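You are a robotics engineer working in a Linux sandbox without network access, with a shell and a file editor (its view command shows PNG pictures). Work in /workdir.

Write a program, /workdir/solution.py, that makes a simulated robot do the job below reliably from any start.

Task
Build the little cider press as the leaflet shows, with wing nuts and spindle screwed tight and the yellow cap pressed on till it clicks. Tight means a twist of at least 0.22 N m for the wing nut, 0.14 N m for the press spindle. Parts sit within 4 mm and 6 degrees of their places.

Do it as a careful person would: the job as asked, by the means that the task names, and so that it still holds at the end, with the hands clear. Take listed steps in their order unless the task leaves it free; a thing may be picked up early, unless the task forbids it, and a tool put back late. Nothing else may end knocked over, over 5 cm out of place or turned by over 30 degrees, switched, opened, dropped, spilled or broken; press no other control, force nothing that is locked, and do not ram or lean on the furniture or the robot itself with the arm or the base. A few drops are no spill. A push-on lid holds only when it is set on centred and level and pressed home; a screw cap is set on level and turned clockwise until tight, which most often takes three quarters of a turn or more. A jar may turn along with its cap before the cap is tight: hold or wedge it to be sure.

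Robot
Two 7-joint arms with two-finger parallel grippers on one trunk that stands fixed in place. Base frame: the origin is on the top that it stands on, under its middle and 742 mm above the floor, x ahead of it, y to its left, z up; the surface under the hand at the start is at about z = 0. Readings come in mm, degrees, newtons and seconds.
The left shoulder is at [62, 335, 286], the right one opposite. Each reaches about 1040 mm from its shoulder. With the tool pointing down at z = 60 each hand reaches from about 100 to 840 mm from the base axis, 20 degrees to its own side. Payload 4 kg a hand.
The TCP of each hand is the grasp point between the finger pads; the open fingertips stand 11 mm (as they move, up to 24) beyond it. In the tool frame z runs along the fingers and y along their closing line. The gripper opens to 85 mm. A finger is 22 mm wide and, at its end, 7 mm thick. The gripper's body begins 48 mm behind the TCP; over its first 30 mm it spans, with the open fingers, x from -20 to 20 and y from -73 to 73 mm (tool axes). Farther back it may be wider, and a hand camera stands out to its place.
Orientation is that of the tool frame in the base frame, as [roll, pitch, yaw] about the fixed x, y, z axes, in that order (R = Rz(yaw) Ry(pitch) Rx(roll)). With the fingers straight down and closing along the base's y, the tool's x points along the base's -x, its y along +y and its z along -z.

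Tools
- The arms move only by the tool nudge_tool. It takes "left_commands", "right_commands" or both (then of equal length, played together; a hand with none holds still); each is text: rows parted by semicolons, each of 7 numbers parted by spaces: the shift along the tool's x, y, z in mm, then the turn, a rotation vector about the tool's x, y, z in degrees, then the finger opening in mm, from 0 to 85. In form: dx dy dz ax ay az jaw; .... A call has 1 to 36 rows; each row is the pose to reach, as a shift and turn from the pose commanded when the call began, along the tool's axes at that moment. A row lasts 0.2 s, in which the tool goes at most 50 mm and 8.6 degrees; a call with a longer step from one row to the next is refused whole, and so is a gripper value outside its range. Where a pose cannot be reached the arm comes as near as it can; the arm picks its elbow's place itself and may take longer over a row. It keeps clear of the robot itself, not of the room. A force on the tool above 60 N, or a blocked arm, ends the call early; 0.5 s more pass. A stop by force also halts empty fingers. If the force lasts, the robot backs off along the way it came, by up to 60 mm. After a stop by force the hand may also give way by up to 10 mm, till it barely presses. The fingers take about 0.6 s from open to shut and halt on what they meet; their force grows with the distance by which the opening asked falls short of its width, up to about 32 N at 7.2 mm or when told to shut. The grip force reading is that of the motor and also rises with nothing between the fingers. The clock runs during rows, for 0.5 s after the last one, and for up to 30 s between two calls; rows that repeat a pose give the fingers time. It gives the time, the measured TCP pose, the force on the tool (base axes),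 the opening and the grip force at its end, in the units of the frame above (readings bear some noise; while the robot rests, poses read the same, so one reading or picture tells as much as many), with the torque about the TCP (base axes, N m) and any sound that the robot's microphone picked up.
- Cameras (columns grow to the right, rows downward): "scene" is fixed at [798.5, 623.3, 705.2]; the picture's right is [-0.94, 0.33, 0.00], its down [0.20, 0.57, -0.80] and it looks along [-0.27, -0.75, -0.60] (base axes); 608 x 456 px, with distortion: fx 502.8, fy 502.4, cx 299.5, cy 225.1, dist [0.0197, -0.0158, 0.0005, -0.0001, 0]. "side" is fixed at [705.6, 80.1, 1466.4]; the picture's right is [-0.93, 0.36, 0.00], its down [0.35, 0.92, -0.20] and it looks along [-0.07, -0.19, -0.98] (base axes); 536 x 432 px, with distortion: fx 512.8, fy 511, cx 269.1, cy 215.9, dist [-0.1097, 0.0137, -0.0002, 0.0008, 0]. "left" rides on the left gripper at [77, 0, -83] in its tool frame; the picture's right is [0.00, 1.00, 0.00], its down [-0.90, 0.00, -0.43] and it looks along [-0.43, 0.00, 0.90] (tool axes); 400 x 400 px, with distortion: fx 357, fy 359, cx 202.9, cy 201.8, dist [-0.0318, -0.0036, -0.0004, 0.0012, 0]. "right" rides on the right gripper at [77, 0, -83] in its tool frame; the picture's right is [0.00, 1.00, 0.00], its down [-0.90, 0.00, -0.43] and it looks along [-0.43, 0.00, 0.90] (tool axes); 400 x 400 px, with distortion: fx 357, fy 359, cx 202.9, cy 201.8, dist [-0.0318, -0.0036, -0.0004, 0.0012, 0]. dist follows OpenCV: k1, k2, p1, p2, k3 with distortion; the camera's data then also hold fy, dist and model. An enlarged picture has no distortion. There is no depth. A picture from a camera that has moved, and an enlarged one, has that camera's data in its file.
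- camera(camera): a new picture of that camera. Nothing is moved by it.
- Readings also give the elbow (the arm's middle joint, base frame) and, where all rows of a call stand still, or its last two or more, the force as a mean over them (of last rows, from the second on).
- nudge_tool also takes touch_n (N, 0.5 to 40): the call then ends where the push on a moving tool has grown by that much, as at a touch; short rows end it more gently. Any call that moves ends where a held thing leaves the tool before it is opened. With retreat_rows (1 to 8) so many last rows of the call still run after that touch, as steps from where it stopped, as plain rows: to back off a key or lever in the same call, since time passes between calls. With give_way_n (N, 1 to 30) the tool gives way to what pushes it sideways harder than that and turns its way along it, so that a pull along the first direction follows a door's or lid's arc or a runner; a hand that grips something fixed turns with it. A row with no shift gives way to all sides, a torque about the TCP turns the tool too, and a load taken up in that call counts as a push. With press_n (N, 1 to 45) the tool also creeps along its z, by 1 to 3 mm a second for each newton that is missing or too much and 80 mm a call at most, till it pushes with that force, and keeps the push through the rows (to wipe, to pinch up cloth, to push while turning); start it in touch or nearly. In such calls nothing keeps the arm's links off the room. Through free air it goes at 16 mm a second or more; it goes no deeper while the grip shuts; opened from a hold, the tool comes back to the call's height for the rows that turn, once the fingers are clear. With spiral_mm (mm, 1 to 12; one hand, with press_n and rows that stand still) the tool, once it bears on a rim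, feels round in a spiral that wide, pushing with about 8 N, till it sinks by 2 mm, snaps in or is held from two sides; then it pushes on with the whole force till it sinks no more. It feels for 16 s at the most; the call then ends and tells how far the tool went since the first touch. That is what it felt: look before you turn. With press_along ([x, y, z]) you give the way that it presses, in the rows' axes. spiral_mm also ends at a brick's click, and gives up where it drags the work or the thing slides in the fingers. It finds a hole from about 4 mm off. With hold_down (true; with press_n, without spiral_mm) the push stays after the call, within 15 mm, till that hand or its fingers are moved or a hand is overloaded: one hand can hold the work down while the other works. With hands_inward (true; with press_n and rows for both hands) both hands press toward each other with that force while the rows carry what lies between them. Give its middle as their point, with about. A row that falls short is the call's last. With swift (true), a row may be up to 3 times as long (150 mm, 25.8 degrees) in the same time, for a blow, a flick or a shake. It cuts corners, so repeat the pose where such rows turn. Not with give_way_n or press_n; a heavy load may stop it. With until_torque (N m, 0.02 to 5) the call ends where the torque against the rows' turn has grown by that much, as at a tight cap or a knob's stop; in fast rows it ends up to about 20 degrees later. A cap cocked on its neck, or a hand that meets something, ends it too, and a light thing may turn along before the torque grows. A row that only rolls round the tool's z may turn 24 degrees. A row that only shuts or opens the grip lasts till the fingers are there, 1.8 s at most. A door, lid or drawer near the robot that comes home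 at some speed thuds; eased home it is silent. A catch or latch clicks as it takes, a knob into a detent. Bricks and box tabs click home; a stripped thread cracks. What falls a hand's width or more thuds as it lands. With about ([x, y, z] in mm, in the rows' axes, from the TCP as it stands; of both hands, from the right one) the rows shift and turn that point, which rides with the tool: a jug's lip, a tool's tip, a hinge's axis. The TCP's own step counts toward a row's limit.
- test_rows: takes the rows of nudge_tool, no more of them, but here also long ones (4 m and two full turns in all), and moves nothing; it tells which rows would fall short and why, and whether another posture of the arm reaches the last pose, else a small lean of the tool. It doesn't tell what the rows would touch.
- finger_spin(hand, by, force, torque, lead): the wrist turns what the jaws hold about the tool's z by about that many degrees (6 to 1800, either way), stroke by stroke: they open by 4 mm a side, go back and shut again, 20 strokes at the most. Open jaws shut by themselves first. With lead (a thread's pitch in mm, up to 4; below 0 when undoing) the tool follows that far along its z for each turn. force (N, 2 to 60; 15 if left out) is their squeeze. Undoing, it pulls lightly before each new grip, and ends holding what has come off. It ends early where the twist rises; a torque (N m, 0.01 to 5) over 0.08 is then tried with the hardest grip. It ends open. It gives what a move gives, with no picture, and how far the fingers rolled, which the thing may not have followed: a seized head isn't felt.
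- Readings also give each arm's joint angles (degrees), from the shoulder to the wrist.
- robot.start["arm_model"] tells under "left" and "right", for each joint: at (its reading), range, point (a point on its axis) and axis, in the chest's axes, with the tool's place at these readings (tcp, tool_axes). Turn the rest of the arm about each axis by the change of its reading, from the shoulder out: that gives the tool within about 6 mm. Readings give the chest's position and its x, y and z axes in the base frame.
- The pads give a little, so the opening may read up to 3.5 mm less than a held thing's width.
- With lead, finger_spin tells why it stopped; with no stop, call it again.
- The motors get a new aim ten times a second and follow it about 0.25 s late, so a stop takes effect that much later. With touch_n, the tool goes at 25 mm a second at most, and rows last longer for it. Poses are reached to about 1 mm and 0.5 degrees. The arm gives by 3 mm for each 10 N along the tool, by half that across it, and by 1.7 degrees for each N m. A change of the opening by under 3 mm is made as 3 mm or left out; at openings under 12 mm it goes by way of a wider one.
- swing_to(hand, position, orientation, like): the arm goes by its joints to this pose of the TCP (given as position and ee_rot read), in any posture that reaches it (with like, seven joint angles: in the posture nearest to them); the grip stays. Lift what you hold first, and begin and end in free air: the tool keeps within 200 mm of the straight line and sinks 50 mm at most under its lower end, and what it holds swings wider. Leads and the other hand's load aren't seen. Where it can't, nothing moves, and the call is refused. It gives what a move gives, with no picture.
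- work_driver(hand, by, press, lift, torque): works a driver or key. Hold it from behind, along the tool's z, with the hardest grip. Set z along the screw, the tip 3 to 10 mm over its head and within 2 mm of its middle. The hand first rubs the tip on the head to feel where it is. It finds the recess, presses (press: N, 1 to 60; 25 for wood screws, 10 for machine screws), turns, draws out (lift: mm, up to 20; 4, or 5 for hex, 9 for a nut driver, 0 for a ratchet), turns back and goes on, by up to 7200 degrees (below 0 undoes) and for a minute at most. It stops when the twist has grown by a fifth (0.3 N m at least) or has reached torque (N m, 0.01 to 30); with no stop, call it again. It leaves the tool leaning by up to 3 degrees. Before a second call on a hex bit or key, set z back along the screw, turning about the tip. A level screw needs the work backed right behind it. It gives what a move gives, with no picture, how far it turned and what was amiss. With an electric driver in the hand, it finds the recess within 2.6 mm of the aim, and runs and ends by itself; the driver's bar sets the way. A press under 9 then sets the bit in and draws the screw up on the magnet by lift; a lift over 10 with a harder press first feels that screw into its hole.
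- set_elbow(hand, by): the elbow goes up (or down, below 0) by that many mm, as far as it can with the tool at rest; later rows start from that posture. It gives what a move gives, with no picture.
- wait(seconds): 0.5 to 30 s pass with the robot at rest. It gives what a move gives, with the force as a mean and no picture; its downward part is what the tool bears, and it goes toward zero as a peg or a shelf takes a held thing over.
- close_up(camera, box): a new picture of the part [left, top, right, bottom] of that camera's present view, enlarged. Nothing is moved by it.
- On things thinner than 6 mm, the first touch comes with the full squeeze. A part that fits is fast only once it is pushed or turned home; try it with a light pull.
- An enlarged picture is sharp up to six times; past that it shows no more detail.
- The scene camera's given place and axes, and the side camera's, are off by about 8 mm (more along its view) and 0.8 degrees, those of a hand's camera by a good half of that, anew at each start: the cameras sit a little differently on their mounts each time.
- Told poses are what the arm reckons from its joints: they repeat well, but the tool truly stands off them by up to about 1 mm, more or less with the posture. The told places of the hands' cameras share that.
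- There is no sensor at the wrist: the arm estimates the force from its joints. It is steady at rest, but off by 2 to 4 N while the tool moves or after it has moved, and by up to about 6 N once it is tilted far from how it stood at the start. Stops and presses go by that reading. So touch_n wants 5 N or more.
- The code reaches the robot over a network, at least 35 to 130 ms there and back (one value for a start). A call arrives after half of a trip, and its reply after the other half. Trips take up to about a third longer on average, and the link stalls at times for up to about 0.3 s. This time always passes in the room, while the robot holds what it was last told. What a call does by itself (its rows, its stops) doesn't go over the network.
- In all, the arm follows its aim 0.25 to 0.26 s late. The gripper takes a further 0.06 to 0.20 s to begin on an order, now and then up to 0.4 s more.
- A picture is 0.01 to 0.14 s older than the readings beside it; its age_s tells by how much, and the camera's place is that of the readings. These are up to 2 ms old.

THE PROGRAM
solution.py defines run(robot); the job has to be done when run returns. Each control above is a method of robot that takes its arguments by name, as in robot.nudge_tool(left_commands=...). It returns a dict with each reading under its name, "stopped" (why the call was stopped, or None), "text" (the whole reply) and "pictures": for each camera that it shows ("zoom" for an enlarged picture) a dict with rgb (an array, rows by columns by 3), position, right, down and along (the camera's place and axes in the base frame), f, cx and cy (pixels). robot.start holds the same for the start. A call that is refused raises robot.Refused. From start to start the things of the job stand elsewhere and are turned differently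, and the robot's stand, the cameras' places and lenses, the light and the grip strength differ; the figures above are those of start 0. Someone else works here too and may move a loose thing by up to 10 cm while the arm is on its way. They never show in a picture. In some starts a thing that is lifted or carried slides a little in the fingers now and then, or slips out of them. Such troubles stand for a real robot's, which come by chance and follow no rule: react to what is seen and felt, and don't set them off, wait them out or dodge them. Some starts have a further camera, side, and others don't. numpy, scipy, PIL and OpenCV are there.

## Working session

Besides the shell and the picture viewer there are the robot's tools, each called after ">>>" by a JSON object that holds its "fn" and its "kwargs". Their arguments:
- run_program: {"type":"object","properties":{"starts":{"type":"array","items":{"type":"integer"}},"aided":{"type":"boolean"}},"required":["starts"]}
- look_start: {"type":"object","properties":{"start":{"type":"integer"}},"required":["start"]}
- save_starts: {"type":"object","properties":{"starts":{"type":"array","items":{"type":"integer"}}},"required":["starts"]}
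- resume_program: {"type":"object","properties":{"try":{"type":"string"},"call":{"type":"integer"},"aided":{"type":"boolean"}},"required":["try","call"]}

Start 0 reads:
time_s: 0.0
left_position: [543.4, 9.9, 287.6]
left_ee_rot: [180.0, 0.0, -180.0]
left_contact_force: [0.0, 0.0, 0.0]
left_ft_torque: [0.0, 0.0, 0.0]
left_width: 85.1
left_grasp_force: 0.1
left_joint angles: [26.4, 40.3, -16.5, 53.1, 10.5, 87.8, 140.5]
left_elbow: [305.2, 215.1, 608.0]
right_position: [492.7, -348.9, 268.6]
right_ee_rot: [-180.0, 0.1, -179.9]
right_contact_force: [0.0, 0.0, 0.0]
right_ft_torque: [0.0, 0.0, 0.0]
right_width: 85.1
right_grasp_force: 0.2
right_joint angles: [39.8, 28.2, 65.2, 92.2, -26.3, 76.5, -150.9]
right_elbow: [223.1, -205.9, 654.2]
chest position: [0.1, -0.2, 285.9]
chest axes: [[1.0, -0.0002, 0.0], [0.0002, 1.0, 0.0], [0.0, 0.0, 1.0]]
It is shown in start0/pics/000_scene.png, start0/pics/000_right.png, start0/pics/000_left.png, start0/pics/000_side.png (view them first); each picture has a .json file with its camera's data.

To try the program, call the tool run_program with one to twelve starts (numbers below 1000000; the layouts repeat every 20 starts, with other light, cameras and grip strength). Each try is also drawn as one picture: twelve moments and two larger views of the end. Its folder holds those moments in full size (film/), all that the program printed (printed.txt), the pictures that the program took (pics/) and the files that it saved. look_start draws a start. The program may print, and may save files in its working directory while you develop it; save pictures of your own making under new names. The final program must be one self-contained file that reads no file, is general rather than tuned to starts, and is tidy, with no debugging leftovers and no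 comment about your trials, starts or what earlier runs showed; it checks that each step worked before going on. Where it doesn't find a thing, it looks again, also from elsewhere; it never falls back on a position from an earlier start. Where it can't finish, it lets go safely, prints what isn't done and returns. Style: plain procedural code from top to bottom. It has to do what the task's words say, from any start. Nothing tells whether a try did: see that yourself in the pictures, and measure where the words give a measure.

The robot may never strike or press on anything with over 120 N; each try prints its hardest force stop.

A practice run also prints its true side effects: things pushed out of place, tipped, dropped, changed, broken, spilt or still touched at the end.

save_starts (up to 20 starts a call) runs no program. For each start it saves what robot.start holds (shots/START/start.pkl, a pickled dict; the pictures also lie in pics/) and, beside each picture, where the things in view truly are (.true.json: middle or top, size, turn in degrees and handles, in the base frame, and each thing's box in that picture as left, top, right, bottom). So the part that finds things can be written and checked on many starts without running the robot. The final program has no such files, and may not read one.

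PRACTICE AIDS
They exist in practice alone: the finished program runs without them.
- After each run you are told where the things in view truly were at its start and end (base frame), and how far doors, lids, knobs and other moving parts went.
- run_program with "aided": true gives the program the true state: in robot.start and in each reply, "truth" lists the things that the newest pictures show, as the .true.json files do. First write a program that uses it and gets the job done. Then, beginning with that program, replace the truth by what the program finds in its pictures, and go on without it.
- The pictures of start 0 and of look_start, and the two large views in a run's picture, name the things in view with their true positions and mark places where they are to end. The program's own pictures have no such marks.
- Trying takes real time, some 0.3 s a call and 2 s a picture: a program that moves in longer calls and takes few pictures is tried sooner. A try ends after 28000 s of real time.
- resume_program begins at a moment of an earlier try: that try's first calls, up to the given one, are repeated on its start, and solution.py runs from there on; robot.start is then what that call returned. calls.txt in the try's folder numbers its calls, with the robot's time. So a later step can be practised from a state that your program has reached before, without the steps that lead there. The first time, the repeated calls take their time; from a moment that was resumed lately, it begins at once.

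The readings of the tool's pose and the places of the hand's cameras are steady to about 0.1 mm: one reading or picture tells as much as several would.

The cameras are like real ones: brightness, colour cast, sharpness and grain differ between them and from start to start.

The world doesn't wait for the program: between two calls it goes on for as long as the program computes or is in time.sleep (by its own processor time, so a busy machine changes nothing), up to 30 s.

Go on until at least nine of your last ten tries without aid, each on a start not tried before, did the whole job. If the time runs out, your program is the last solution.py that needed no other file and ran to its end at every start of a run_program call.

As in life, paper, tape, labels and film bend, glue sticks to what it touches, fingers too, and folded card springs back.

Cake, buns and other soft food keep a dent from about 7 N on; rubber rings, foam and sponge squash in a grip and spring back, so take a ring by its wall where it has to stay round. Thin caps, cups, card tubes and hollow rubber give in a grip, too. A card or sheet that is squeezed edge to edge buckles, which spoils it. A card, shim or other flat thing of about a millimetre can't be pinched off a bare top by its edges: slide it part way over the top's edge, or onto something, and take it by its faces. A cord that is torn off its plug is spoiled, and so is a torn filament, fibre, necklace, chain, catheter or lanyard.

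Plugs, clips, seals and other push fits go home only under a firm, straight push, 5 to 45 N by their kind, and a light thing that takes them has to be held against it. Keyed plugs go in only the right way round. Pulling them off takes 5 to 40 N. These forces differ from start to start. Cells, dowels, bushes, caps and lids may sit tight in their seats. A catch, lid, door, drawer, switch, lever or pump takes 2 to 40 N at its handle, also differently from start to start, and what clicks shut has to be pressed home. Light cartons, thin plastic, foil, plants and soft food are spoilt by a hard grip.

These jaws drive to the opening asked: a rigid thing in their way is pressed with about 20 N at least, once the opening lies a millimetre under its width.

```bash
cd /workdir; ls -laR . | head -60; nproc; free -g; python3 -c "import numpy, scipy, cv2, PIL; print(numpy.__version__, scipy.__version__, cv2.__version__, PIL.__version__)"; python3 --version
```

```text
.:
total 16
drwxr-xr-x  4 agent agent 4096 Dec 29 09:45 .
drwxr-xr-x 22 root  root  4096 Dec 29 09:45 ..
drwxr-xr-x  2 agent agent 4096 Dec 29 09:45 pics
drwxr-xr-x  3 agent agent 4096 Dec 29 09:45 start0

./pics:
total 8
drwxr-xr-x 2 agent agent 4096 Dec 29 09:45 .
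drwxr-xr-x 4 agent agent 4096 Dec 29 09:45 ..

./start0:
total 12
drwxr-xr-x 3 agent agent 4096 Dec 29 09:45 .
drwxr-xr-x 4 agent agent 4096 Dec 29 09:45 ..
drwxr-xr-x 2 agent agent 4096 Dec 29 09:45 pics

./start0/pics:
total 1348
drwxr-xr-x 2 agent agent   4096 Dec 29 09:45 .
drwxr-xr-x 3 agent agent   4096 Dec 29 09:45 ..
-rw-r--r-- 1 agent agent    272 Jan  1  1970 000_left.json
-rw-r--r-- 1 agent agent 237288 Jan  1  1970 000_left.png
-rw-r--r-- 1 agent agent    274 Jan  1  1970 000_right.json
-rw-r--r-- 1 agent agent 239383 Jan  1  1970 000_right.png
-rw-r--r-- 1 agent agent    274 Jan  1  1970 000_scene.json
-rw-r--r-- 1 agent agent 468171 Jan  1  1970 000_scene.png
-rw-r--r-- 1 agent agent    273 Jan  1  1970 000_side.json
-rw-r--r-- 1 agent agent 401755 Jan  1  1970 000_side.png
2
               total        used        free      shared  buff/cache   available
Mem:               3           0           3           0           0           3
Swap:              0           0           0
2.3.5 1.16.1 4.12.0 12.3.0
Python 3.13.15
```

View /workdir/start0/pics/000_scene.png

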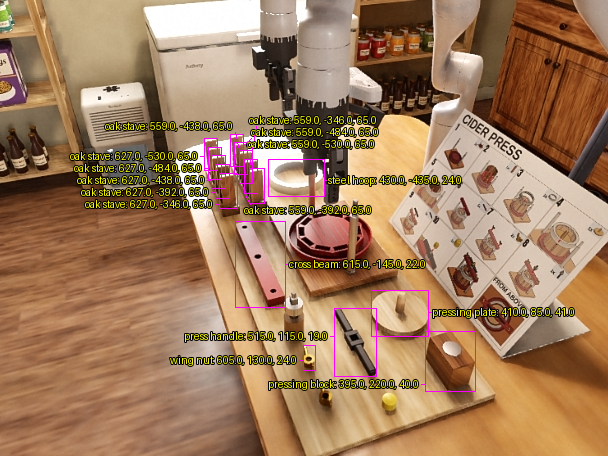

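View /workdir/start0/pics/000_right.png

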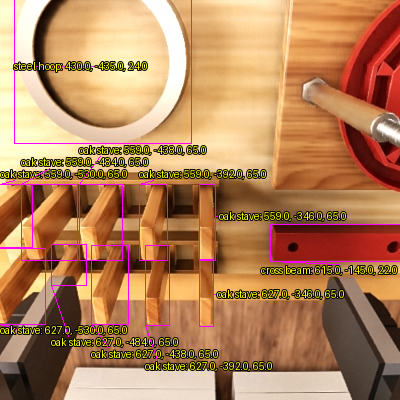

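View /workdir/start0/pics/000_left.png

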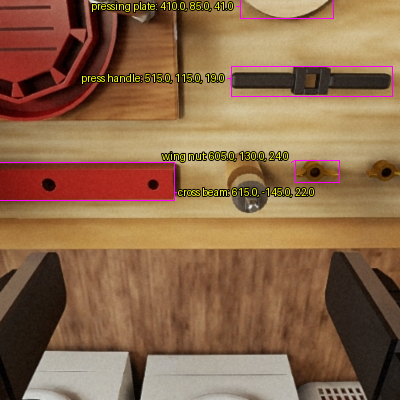

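View /workdir/start0/pics/000_side.png

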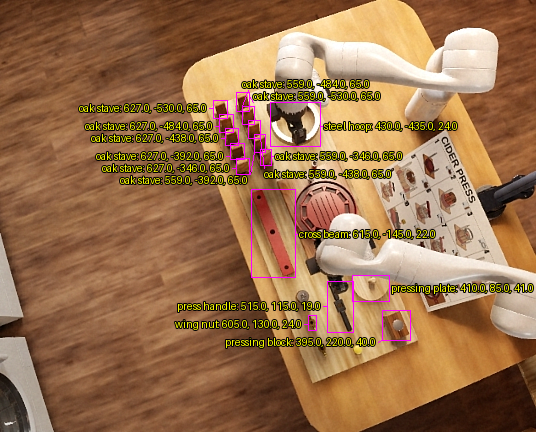

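>>> {"fn": "save_starts", "kwargs": {"starts": [0,1,2,3,4,5,6,7,8,9,10,11,12,13,14,15,16,17,18,19]}}

```text
shots/0: start.pkl, pics/000_scene.true.json, pics/000_right.true.json, pics/000_left.true.json, pics/000_side.true.json
shots/1: start.pkl, pics/000_scene.true.json, pics/000_right.true.json, pics/000_left.true.json, pics/000_side.true.json
shots/2: start.pkl, pics/000_scene.true.json, pics/000_right.true.json, pics/000_left.true.json, pics/000_side.true.json
shots/3: start.pkl, pics/000_scene.true.json, pics/000_right.true.json, pics/000_left.true.json, pics/000_side.true.json
shots/4: start.pkl, pics/000_scene.true.json, pics/000_right.true.json, pics/000_left.true.json, pics/000_side.true.json
shots/5: start.pkl, pics/000_scene.true.json, pics/000_right.true.json, pics/000_left.true.json, pics/000_side.true.json
shots/6: start.pkl, pics/000_scene.true.json, pics/000_right.true.json, pics/000_left.true.json, pics/000_side.true.json
shots/7: start.pkl, pics/000_scene.true.json, pics/000_right.true.json, pics/000_left.true.json, pics/000_side.true.json
shots/8: start.pkl, pics/000_scene.true.json, pics/000_right.true.json, pics/000_left.true.json, pics/000_side.true.json
shots/9: start.pkl, pics/000_scene.true.json, pics/000_right.true.json, pics/000_left.true.json, pics/000_side.true.json
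shots/10: start.pkl, pics/000_scene.true.json, pics/000_right.true.json, pics/000_left.true.json, pics/000_side.true.json
shots/11: start.pkl, pics/000_scene.true.json, pics/000_right.true.json, pics/000_left.true.json, pics/000_side.true.json
shots/12: start.pkl, pics/000_scene.true.json, pics/000_right.true.json, pics/000_left.true.json, pics/000_side.true.json
shots/13: start.pkl, pics/000_scene.true.json, pics/000_right.true.json, pics/000_left.true.json, pics/000_side.true.json
shots/14: start.pkl, pics/000_scene.true.json, pics/000_right.true.json, pics/000_left.true.json, pics/000_side.true.json
shots/15: start.pkl, pics/000_scene.true.json, pics/000_right.true.json, pics/000_left.true.json, pics/000_side.true.json
shots/16: start.pkl, pics/000_scene.true.json, pics/000_right.true.json, pics/000_left.true.json, pics/000_side.true.json
shots/17: start.pkl, pics/000_scene.true.json, pics/000_right.true.json, pics/000_left.true.json, pics/000_side.true.json
shots/18: start.pkl, pics/000_scene.true.json, pics/000_right.true.json, pics/000_left.true.json, pics/000_side.true.json
shots/19: start.pkl, pics/000_scene.true.json, pics/000_right.true.json, pics/000_left.true.json, pics/000_side.true.json
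```

```bash
cd /workdir; cat start0/pics/*.json; ls -R shots | head -40
```

```text
{"position": [467.3, 10.2, 370.9], "right": [0.002, 1.0, -0.0016], "down": [0.9032, -0.0011, 0.4294], "along": [0.4294, -0.0023, -0.9032], "f": 357.0, "cx": 202.9, "cy": 201.8, "fy": 359.0, "dist": [-0.0318, -0.0036, -0.0004, 0.0012, 0], "model": "radial", "age_s": 0.094}{"position": [416.3, -349.9, 351.9], "right": [0.001, 1.0, -0.0008], "down": [0.9025, -0.0005, 0.4306], "along": [0.4306, -0.0012, -0.9025], "f": 357.0, "cx": 202.9, "cy": 201.8, "fy": 359.0, "dist": [-0.0318, -0.0036, -0.0004, 0.0012, 0], "model": "radial", "age_s": 0.092}{"position": [798.5, 623.3, 705.2], "right": [-0.9422, 0.3349, 0.0], "down": [0.2023, 0.5692, -0.7969], "along": [-0.2669, -0.7509, -0.6041], "f": 502.8, "cx": 299.5, "cy": 225.1, "fy": 502.4, "dist": [0.0197, -0.0158, 0.0005, -0.0001, 0], "model": "radial", "age_s": 0.085}{"position": [705.6, 80.1, 1466.4], "right": [-0.9338, 0.3579, 0.0], "down": [0.3507, 0.915, -0.1996], "along": [-0.0714, -0.1863, -0.9799], "f": 512.8, "cx": 269.1, "cy": 215.9, "fy": 511.0, "dist": [-0.1097, 0.0137, -0.0002, 0.0008, 0], "model": "radial", "age_s": 0.073}shots:
0
1
10
11
12
13
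14
15
16
17
18
19
2
3
4
5
6
7
8
9

shots/0:
pics
start.pkl

shots/0/pics:
000_left.json
000_left.png
000_left.true.json
000_right.json
000_right.png
000_right.true.json
000_scene.json
000_scene.png
000_scene.true.json
000_side.json
000_side.png
000_side.true.json
```

```bash
cd /workdir; cat shots/0/pics/000_scene.true.json; echo; python3 -c "
import pickle
s=pickle.load(open('shots/0/start.pkl','rb'))
for k,v in s.items():
    if k=='pictures':
        for c,p in v.items(): print(c,{a:(b.shape if a=='rgb' else b) for a,b in p.items()})
    else: print(k,':',v)
"
```

```text
{"time_s": 0.0, "things": [{"name": "oak stave", "centre": [627.0, -530.0, 65.0], "size": [12.0, 30.0, 105.0], "yaw": 90.0, "tilt": 0, "foot_top_z": [12.0, 117.0], "box": [204, 138, 217, 170]}, {"name": "oak stave", "centre": [627.0, -484.0, 65.0], "size": [12.0, 30.0, 105.0], "yaw": 90.0, "tilt": 0, "foot_top_z": [12.0, 117.0], "box": [208, 147, 221, 179]}, {"name": "oak stave", "centre": [627.0, -438.0, 65.0], "size": [12.0, 30.0, 105.0], "yaw": 90.0, "tilt": 0, "foot_top_z": [12.0, 117.0], "box": [211, 155, 225, 188]}, {"name": "oak stave", "centre": [627.0, -392.0, 65.0], "size": [12.0, 30.0, 105.0], "yaw": 90.0, "tilt": 0, "foot_top_z": [12.0, 117.0], "box": [215, 164, 229, 198]}, {"name": "oak stave", "centre": [627.0, -346.0, 65.0], "size": [12.0, 30.0, 105.0], "yaw": 90.0, "tilt": 0, "foot_top_z": [12.0, 117.0], "box": [219, 173, 237, 208]}, {"name": "oak stave", "centre": [559.0, -530.0, 65.0], "size": [12.0, 30.0, 105.0], "yaw": 90.0, "tilt": 0, "foot_top_z": [12.0, 117.0], "box": [230, 134, 243, 166]}, {"name": "oak stave", "centre": [559.0, -484.0, 65.0], "size": [12.0, 30.0, 105.0], "yaw": 90.0, "tilt": 0, "foot_top_z": [12.0, 117.0], "box": [234, 142, 247, 174]}, {"name": "oak stave",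 "centre": [559.0, -438.0, 65.0], "size": [12.0, 30.0, 105.0], "yaw": 90.0, "tilt": 0, "foot_top_z": [12.0, 117.0], "box": [239, 150, 252, 183]}, {"name": "oak stave", "centre": [559.0, -392.0, 65.0], "size": [12.0, 30.0, 105.0], "yaw": 90.0, "tilt": 0, "foot_top_z": [12.0, 117.0], "box": [244, 159, 257, 193]}, {"name": "oak stave", "centre": [559.0, -346.0, 65.0], "size": [12.0, 30.0, 105.0], "yaw": 90.0, "tilt": 0, "foot_top_z": [12.0, 117.0], "box": [249, 168, 264, 203]}, {"name": "steel hoop", "centre": [430.0, -435.0, 24.0], "size": [151.0, 151.0, 23.0], "yaw": 90.0, "tilt": 0, "foot_top_z": [12.0, 35.0], "box": [268, 159, 324, 196]}, {"name": "pressing plate", "centre": [410.0, 85.0, 41.0], "size": [104.0, 104.0, 58.0], "yaw": 90.0, "tilt": 0, "foot_top_z": [12.0, 70.0], "box": [371, 290, 428, 336]}, {"name": "pressing block", "centre": [395.0, 220.0, 40.0], "size": [68.0, 40.0, 56.0], "yaw": 90.0, "tilt": 0, "foot_top_z": [12.0, 68.0], "box": [425, 331, 475, 391]}, {"name": "cross beam", "centre": [615.0, -145.0, 22.0], "size": [256.0, 34.0, 20.0], "yaw": 90.0, "tilt": 0, "foot_top_z": [12.0, 32.0], "box": [235, 221, 285, 307]}, {"name": "press handle", "centre": [515.0, 115.0, 19.0], "size": [150.0, 24.0, 14.0], "yaw": 90.0, "tilt": 0, "foot_top_z": [12.0, 26.0], "box": [334, 308, 376, 376]}, {"name": "wing nut", "centre": [605.0, 130.0, 24.0], "size": [44.0, 20.0, 23.0], "yaw": 90.0, "tilt": 0, "foot_top_z": [12.0, 35.0], "box": [303, 345, 315, 370]}]}
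stopped : None
text : time_s: 0.0
left_position: [543.4, 9.9, 287.6]
left_ee_rot: [180.0, 0.0, -180.0]
left_contact_force: [0.0, 0.0, 0.0]
left_ft_torque: [0.0, 0.0, 0.0]
left_width: 85.1
left_grasp_force: 0.1
left_joint angles: [26.4, 40.3, -16.5, 53.1, 10.5, 87.8, 140.5]
left_elbow: [305.2, 215.1, 608.0]
right_position: [492.7, -348.9, 268.6]
right_ee_rot: [-180.0, 0.1, -179.9]
right_contact_force: [0.0, 0.0, 0.0]
right_ft_torque: [0.0, 0.0, 0.0]
right_width: 85.1
right_grasp_force: 0.2
right_joint angles: [39.8, 28.2, 65.2, 92.2, -26.3, 76.5, -150.9]
right_elbow: [223.1, -205.9, 654.2]
chest position: [0.1, -0.2, 285.9]
chest axes: [[1.0, -0.0002, 0.0], [0.0002, 1.0, 0.0], [0.0, 0.0, 1.0]]
time_s : 0.0
left_position : [543.4, 9.9, 287.6]
left_ee_rot : [180.0, 0.0, -180.0]
left_contact_force : [0.0, 0.0, 0.0]
left_ft_torque : [0.0, 0.0, 0.0]
left_width : 85.1
left_grasp_force : 0.1
left_joint angles : [26.4, 40.3, -16.5, 53.1, 10.5, 87.8, 140.5]
left_elbow : [305.2, 215.1, 608.0]
right_position : [492.7, -348.9, 268.6]
right_ee_rot : [-180.0, 0.1, -179.9]
right_contact_force : [0.0, 0.0, 0.0]
right_ft_torque : [0.0, 0.0, 0.0]
right_width : 85.1
right_grasp_force : 0.2
right_joint angles : [39.8, 28.2, 65.2, 92.2, -26.3, 76.5, -150.9]
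right_elbow : [223.1, -205.9, 654.2]
chest position : [0.1, -0.2, 285.9]
chest axes : [[1.0, -0.0002, 0.0], [0.0002, 1.0, 0.0], [0.0, 0.0, 1.0]]
scene {'position': array([798.5, 623.3, 705.2]), 'right': array([-0.9422,  0.3349,  0.    ]), 'down': array([ 0.2023,  0.5692, -0.7969]), 'along': array([-0.2669, -0.7509, -0.6041]), 'f': 502.8, 'cx': 299.5, 'cy': 225.1, 'fy': 502.4, 'dist': array([ 0.0197, -0.0158,  0.0005, -0.0001,  0.    ]), 'model': 'radial', 'age_s': 0.085, 'rgb': (456, 608, 3)}
right {'position': array([ 416.3, -349.9,  351.9]), 'right': array([ 1.e-03,  1.e+00, -8.e-04]), 'down': array([ 9.025e-01, -5.000e-04,  4.306e-01]), 'along': array([ 0.4306, -0.0012, -0.9025]), 'f': 357.0, 'cx': 202.9, 'cy': 201.8, 'fy': 359.0, 'dist': array([-0.0318, -0.0036, -0.0004,  0.0012,  0.    ]), 'model': 'radial', 'age_s': 0.092, 'rgb': (400, 400, 3)}
left {'position': array([467.3,  10.2, 370.9]), 'right': array([ 0.002 ,  1.    , -0.0016]), 'down': array([ 0.9032, -0.0011,  0.4294]), 'along': array([ 0.4294, -0.0023, -0.9032]), 'f': 357.0, 'cx': 202.9, 'cy': 201.8, 'fy': 359.0, 'dist': array([-0.0318, -0.0036, -0.0004,  0.0012,  0.    ]), 'model': 'radial', 'age_s': 0.094, 'rgb': (400, 400, 3)}
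side {'position': array([ 705.6,   80.1, 1466.4]), 'right': array([-0.9338,  0.3579,  0.    ]), 'down': array([ 0.3507,  0.915 , -0.1996]), 'along': array([-0.0714, -0.1863, -0.9799]), 'f': 512.8, 'cx': 269.1, 'cy': 215.9, 'fy': 511.0, 'dist': array([-0.1097,  0.0137, -0.0002,  0.0008,  0.    ]), 'model': 'radial', 'age_s': 0.073, 'rgb': (432, 536, 3)}
arm_model : {'left': {'at': [26.37, 40.27, -16.45, 53.12, 10.54, 87.81, 140.53], 'range': [[-175.0, 175.0], [-126.0, 126.0], [-175.0, 175.0], [2.0, 145.0], [-175.0, 175.0], [-117.0, 117.0], [-175.0, 175.0]], 'point': [[60.0, 330.0, -128.3], [62.4, 334.8, 0.0], [187.1, 280.1, 160.6], [305.0, 214.8, 322.2], [461.8, 77.6, 315.5], [543.4, 10.1, 311.5], [543.3, 9.9, 144.0]], 'axis': [[0.0, 0.0, -1.0], [0.4442, 0.8959, 0.0], [0.5792, -0.2871, 0.763], [0.6196, 0.7633, -0.1831], [0.7714, -0.6353, -0.038], [0.6357, 0.7719, -0.0003], [0.0001, -0.0004, -1.0]], 'slides': [False, False, False, False, False, False, False], 'tcp': [543.3, 9.9, 2.0], 'tool_axes': [[-1.0, 0.0001, -0.0001], [0.0001, 1.0, -0.0004], [0.0001, -0.0004, -1.0]]}, 'right': {'at': [39.84, 28.23, 65.2, 92.2, -26.26, 76.51, -150.92], 'range': [[-175.0, 175.0], [-126.0, 126.0], [-175.0, 175.0], [2.0, 145.0], [-175.0, 175.0], [-117.0, 117.0], [-175.0, 175.0]], 'point': [[60.0, -330.0, -128.3], [63.4, -334.1, 0.0], [143.9, -275.3, 185.4], [222.6, -206.2, 368.0], [402.1, -299.2, 316.9], [492.3, -349.0, 292.3], [492.6, -348.8, 124.9]], 'axis': [[0.0, 0.0, 1.0], [-0.6406, 0.7679, 0.0], [-0.3632, -0.303, -0.881], [0.3455, 0.8344, -0.4294], [-0.8507, 0.4716, 0.2321], [0.4851, 0.8745, 0.001], [-0.0015, -0.0003, 1.0]], 'slides': [False, False, False, False, False, False, False], 'tcp': [492.8, -348.8, -17.2], 'tool_axes': [[-1.0, -0.0011, -0.0015], [-0.0011, 1.0, 0.0003], [0.0015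, 0.0003, -1.0]]}}
```

```bash
cd /workdir; mkdir -p dev; python3 -c "
from PIL import Image
import numpy as np
for part in range(2):
    W=Image.new('RGB',(608*3,456*4))
    for i in range(10):
        im=Image.open(f'shots/{part*10+i}/pics/000_scene.png')
        W.paste(im,((i%3)*608,(i//3)*456))
    W.save(f'dev/scenes{part}.png')
"
```

```text
(no output)
```

View /workdir/dev/scenes0.png

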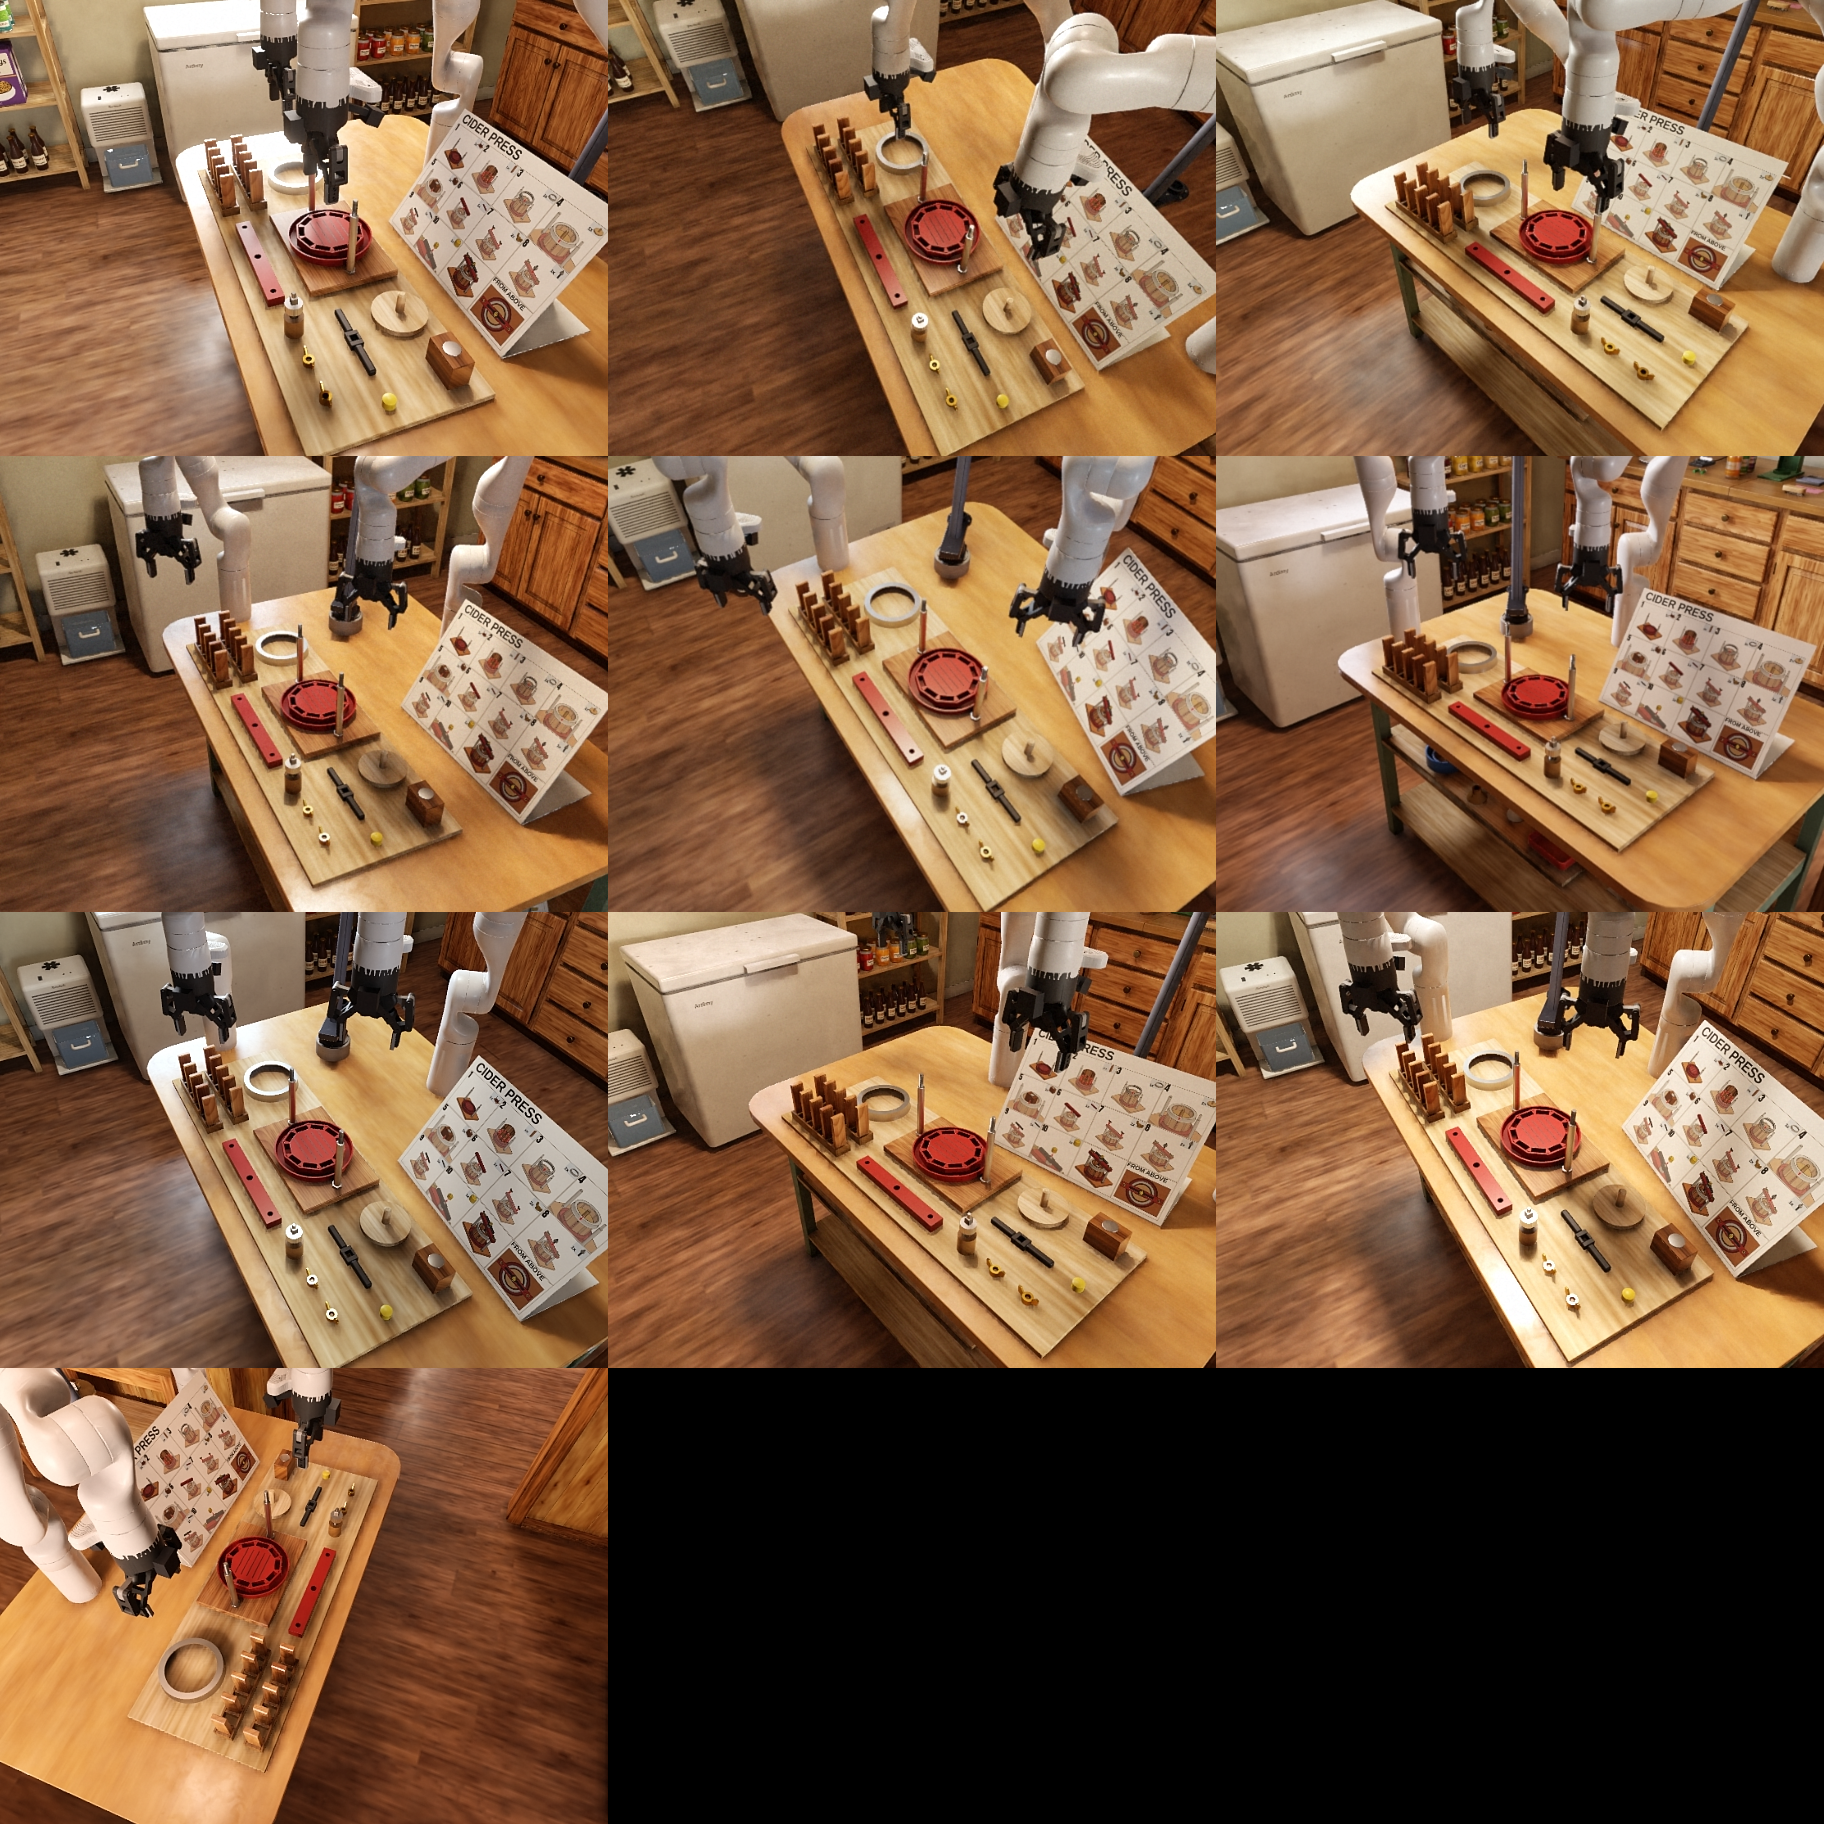

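View /workdir/dev/scenes1.png

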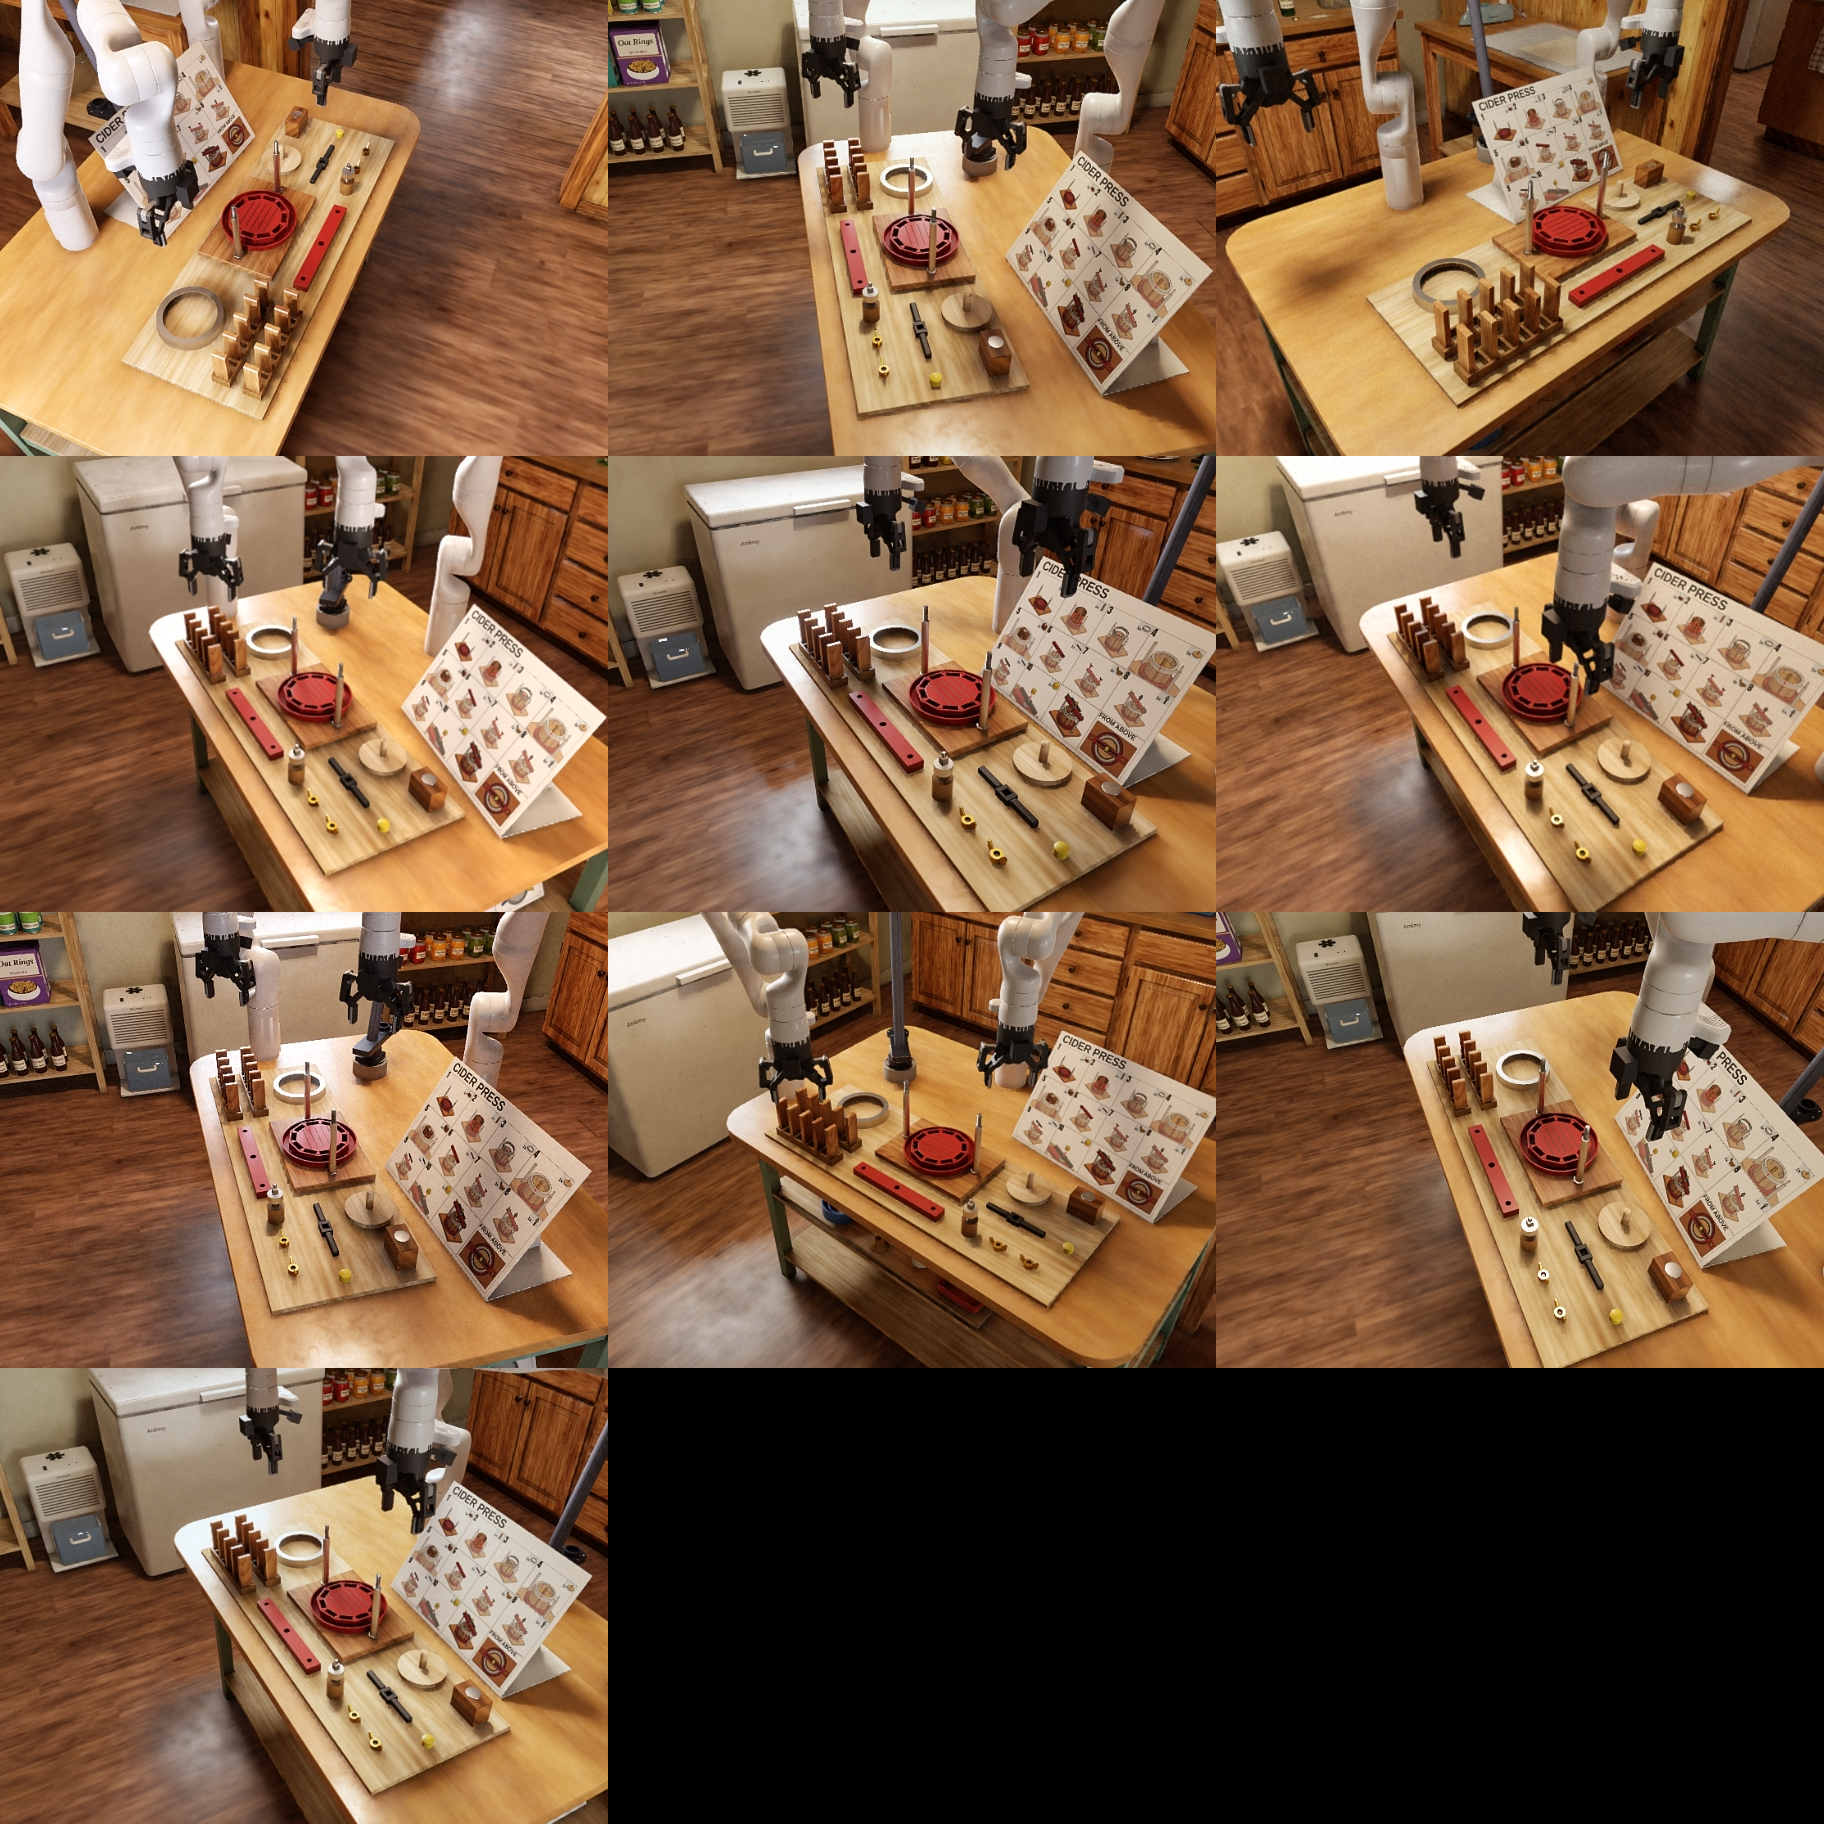

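```bash
cd /workdir; cat > dev/tab.py <<'E'
import json,glob,pickle,numpy as np
for s in range(20):
    T={}
    for f in glob.glob(f'shots/{s}/pics/*.true.json'):
        for t in json.load(open(f))['things']:
            T[(t['name'],tuple(t['centre']))]=t
    st=pickle.load(open(f'shots/{s}/start.pkl','rb'))
    print('---',s,list(st['pictures']),'L',st['left_position'],st['left_ee_rot'],'R',st['right_position'],st['right_ee_rot'], 'scene',st['pictures']['scene']['position'])
    beam=[t for t in T.values() if t['name']=='cross beam'][0]
    a=np.radians(beam['yaw']-90); R=np.array([[np.cos(a),-np.sin(a)],[np.sin(a),np.cos(a)]])
    out=[]
    for k,t in sorted(T.items()):
        rel=R.T@(np.array(t['centre'][:2])-beam['centre'][:2])
        if t['name']=='oak stave': continue
        out.append(f"{t['name'][-6:]} {np.round(rel).astype(int).tolist()} {t['yaw']-beam['yaw']:.0f}")
    print('  beam',beam['centre'],beam['yaw'],'; '.join(out))
    print('  ', {t['name'][-6:]:t['size'] for t in T.values()} if s<3 else '')
E
python3 dev/tab.py
```

```text
--- 0 ['scene', 'right', 'left', 'side'] L [543.4, 9.9, 287.6] [180.0, 0.0, -180.0] R [492.7, -348.9, 268.6] [-180.0, 0.1, -179.9] scene [798.5 623.3 705.2]
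  beam [615.0, -145.0, 22.0] 90.0 s beam [0, 0] 0; handle [-100, 260] 0;  block [-220, 365] 0;  plate [-205, 230] 0; l hoop [-185, -290] 0; ng nut [-10, 275] 0
   {' stave': [12.0, 30.0, 105.0], 'l hoop': [151.0, 151.0, 23.0], ' plate': [104.0, 104.0, 58.0], ' block': [68.0, 40.0, 56.0], 's beam': [256.0, 34.0, 20.0], 'handle': [150.0, 24.0, 14.0], 'ng nut': [44.0, 20.0, 23.0]}
--- 1 ['scene', 'right', 'left', 'side'] L [453.4, 78.5, 342.1] [-180.0, 0.0, -180.0] R [498.3, -335.8, 244.1] [179.9, -0.1, 179.9] scene [783.2 386.3 947.4]
  beam [615.0, -145.0, 22.0] 90.0 s beam [0, 0] 0; handle [-100, 260] 0;  block [-220, 365] 0;  plate [-205, 230] 0; l hoop [-185, -290] 0; ng nut [-10, 275] 0
   {' stave': [12.0, 30.0, 105.0], 'l hoop': [151.0, 151.0, 23.0], ' plate': [104.0, 104.0, 58.0], ' block': [68.0, 40.0, 56.0], 's beam': [256.0, 34.0, 20.0], 'handle': [150.0, 24.0, 14.0], 'ng nut': [44.0, 20.0, 23.0]}
--- 2 ['scene', 'right', 'left', 'side'] L [540.3, 60.2, 310.4] [180.0, 0.0, 180.0] R [451.6, -301.5, 270.2] [179.9, -0.1, 179.9] scene [1058.9  445.5  760.5]
  beam [565.0, -95.0, 22.0] 90.0 s beam [0, 0] 0; handle [-100, 260] 0;  block [-220, 365] 0;  plate [-205, 230] 0; l hoop [-185, -290] 0; ng nut [-10, 275] 0
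   {' stave': [12.0, 30.0, 105.0], 'l hoop': [151.0, 151.0, 23.0], ' plate': [104.0, 104.0, 58.0], ' block': [68.0, 40.0, 56.0], 's beam': [256.0, 34.0, 20.0], 'handle': [150.0, 24.0, 14.0], 'ng nut': [44.0, 20.0, 23.0]}
--- 3 ['scene', 'right', 'left', 'side'] L [425.0, 177.2, 293.9] [180.0, 0.1, 180.0] R [476.8, -262.8, 338.9] [-180.0, 0.1, -180.0] scene [1511.1  452.6  933. ]
  beam [544.0, -42.0, 22.0] 45.0 s beam [0, 0] 0; handle [-99, 260] 0;  block [-219, 365] 0;  plate [-204, 230] 0; l hoop [-184, -290] 0; ng nut [-9, 275] 0
   
--- 4 ['scene', 'right', 'left', 'side'] L [487.3, 241.3, 299.4] [-180.0, 0.0, -179.9] R [498.6, -335.7, 243.4] [179.9, -0.1, 179.9] scene [1119.5  147.3  930.9]
  beam [544.0, -42.0, 22.0] 45.0 s beam [0, 0] 0; handle [-99, 260] 0;  block [-219, 365] 0;  plate [-204, 230] 0; l hoop [-184, -290] 0; ng nut [-9, 275] 0
   
--- 5 ['scene', 'right', 'left', 'side'] L [424.5, 177.0, 284.9] [180.0, 0.1, 180.0] R [430.8, -160.1, 356.9] [179.9, 0.0, 180.0] scene [1675.9   78.8  859.9]
  beam [544.0, -42.0, 22.0] 45.0 s beam [0, 0] 0; handle [-99, 260] 0;  block [-219, 365] 0;  plate [-204, 230] 0; l hoop [-184, -290] 0; ng nut [-9, 275] 0
   
--- 6 ['scene', 'right', 'left', 'side'] L [429.6, 164.7, 370.2] [-180.0, 0.0, -180.0] R [427.4, -170.0, 308.5] [180.0, 0.1, 180.0] scene [1165.6  271.5  888. ]
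  beam [544.0, -42.0, 22.0] 45.0 s beam [0, 0] 0; handle [-99, 260] 0;  block [-219, 365] 0;  plate [-204, 230] 0; l hoop [-184, -290] 0; ng nut [-9, 275] 0
   
--- 7 ['scene', 'right', 'left', 'side'] L [458.3, 39.8, 373.4] [179.9, 0.0, 180.0] R [237.6, -625.8, 350.8] [179.9, 0.0, 179.8] scene [1071.9  463.8  767.4]
  beam [615.0, -145.0, 22.0] 90.0 s beam [0, 0] 0; handle [-100, 260] 0;  block [-220, 365] 0;  plate [-205, 230] 0; l hoop [-185, -290] 0; ng nut [-10, 275] 0
   
--- 8 ['scene', 'right', 'left', 'side'] L [431.1, 160.2, 296.8] [-180.0, 0.1, -180.0] R [496.8, -220.9, 301.1] [-180.0, 0.1, 180.0] scene [1194.8  217.4  826.6]
  beam [544.0, -42.0, 22.0] 45.0 s beam [0, 0] 0; handle [-99, 260] 0;  block [-219, 365] 0;  plate [-204, 230] 0; l hoop [-184, -290] 0; ng nut [-9, 275] 0
   
--- 9 ['scene', 'right', 'left', 'side'] L [543.3, 15.3, 310.9] [180.0, 0.0, 180.0] R [423.2, -402.3, 316.6] [-180.0, 0.0, 180.0] scene [ 773.2 -678.5  949.7]
  beam [615.0, -145.0, 22.0] 90.0 s beam [0, 0] 0; handle [-100, 260] 0;  block [-220, 365] 0;  plate [-205, 230] 0; l hoop [-185, -290] 0; ng nut [-10, 275] 0
   
--- 10 ['scene', 'right', 'left', 'side'] L [538.8, 71.6, 299.7] [180.0, 0.0, -180.0] R [443.0, -430.8, 341.4] [-179.9, 0.1, 180.0] scene [ 909.8 -976.4 1148.6]
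  beam [615.0, -145.0, 22.0] 90.0 s beam [0, 0] 0; handle [-100, 260] 0;  block [-220, 365] 0;  plate [-205, 230] 0; l hoop [-185, -290] 0; ng nut [-10, 275] 0
   
--- 11 ['scene', 'right', 'left', 'side'] L [408.2, 210.8, 295.8] [-180.0, 0.0, 180.0] R [424.9, -175.5, 334.3] [180.0, -0.1, -179.9] scene [1407.3  671.5  917.3]
  beam [544.0, -42.0, 22.0] 45.0 s beam [0, 0] 0; handle [-99, 260] 0;  block [-219, 365] 0;  plate [-204, 230] 0; l hoop [-184, -290] 0; ng nut [-9, 275] 0
   
--- 12 ['scene', 'right', 'left', 'side'] L [450.9, 90.7, 294.1] [-180.0, 0.0, -179.8] R [238.0, -625.4, 332.2] [-180.0, 0.0, 180.0] scene [1126.7 -832.7  705.9]
  beam [615.0, -145.0, 22.0] 90.0 s beam [0, 0] 0; handle [-100, 260] 0;  block [-220, 365] 0;  plate [-205, 230] 0; l hoop [-185, -290] 0; ng nut [-10, 275] 0
   
--- 13 ['scene', 'right', 'left', 'side'] L [438.5, 138.6, 343.6] [-179.9, 0.0, 179.9] R [421.6, -181.6, 269.5] [-180.0, -0.1, 180.0] scene [1555.6  368.6  937.6]
  beam [544.0, -42.0, 22.0] 45.0 s beam [0, 0] 0; handle [-99, 260] 0;  block [-219, 365] 0;  plate [-204, 230] 0; l hoop [-184, -290] 0; ng nut [-9, 275] 0
   
--- 14 ['scene', 'right', 'left', 'side'] L [366.9, 83.8, 357.6] [180.0, 0.0, -180.0] R [431.5, -330.7, 269.2] [180.0, 0.0, 179.9] scene [914.5 625.  667.9]
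  beam [565.0, -95.0, 22.0] 90.0 s beam [0, 0] 0; handle [-100, 260] 0;  block [-220, 365] 0;  plate [-205, 230] 0; l hoop [-185, -290] 0; ng nut [-10, 275] 0
   
--- 15 ['scene', 'right', 'left', 'side'] L [540.8, 55.2, 285.9] [180.0, 0.0, 180.0] R [527.7, -431.0, 294.2] [-179.9, 0.2, 179.9] scene [922.3 493.1 777.3]
  beam [615.0, -145.0, 22.0] 90.0 s beam [0, 0] 0; handle [-100, 260] 0;  block [-220, 365] 0;  plate [-205, 230] 0; l hoop [-185, -290] 0; ng nut [-10, 275] 0
   
--- 16 ['scene', 'right', 'left', 'side'] L [420.0, 187.5, 374.0] [180.0, 0.0, -179.9] R [426.3, -172.4, 357.3] [179.9, 0.1, -180.0] scene [1454.9  641.9  899.7]
  beam [544.0, -42.0, 22.0] 45.0 s beam [0, 0] 0; handle [-99, 260] 0;  block [-219, 365] 0;  plate [-204, 230] 0; l hoop [-184, -290] 0; ng nut [-9, 275] 0
   
--- 17 ['scene', 'right', 'left', 'side'] L [502.2, 208.6, 282.2] [-179.9, 0.1, -180.0] R [521.7, -241.7, 279.3] [180.0, 0.0, -180.0] scene [1587.   -96.5  967.7]
  beam [544.0, -42.0, 22.0] 45.0 s beam [0, 0] 0; handle [-99, 260] 0;  block [-219, 365] 0;  plate [-204, 230] 0; l hoop [-184, -290] 0; ng nut [-9, 275] 0
   
--- 18 ['scene', 'right', 'left', 'side'] L [452.1, 83.8, 353.8] [180.0, -0.1, 179.8] R [408.1, -359.7, 347.5] [-180.0, 0.1, 179.9] scene [801.  493.1 865.9]
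  beam [615.0, -145.0, 22.0] 90.0 s beam [0, 0] 0; handle [-100, 260] 0;  block [-220, 365] 0;  plate [-205, 230] 0; l hoop [-185, -290] 0; ng nut [-10, 275] 0
   
--- 19 ['scene', 'right', 'left', 'side'] L [458.9, 22.4, 374.2] [-179.9, 0.0, -180.0] R [514.8, -454.2, 288.0] [180.0, 0.1, 180.0] scene [1060.2  804.1  940.7]
  beam [615.0, -145.0, 22.0] 90.0 s beam [0, 0] 0; handle [-100, 260] 0;  block [-220, 365] 0;  plate [-205, 230] 0; l hoop [-185, -290] 0; ng nut [-10, 275] 0
   
```

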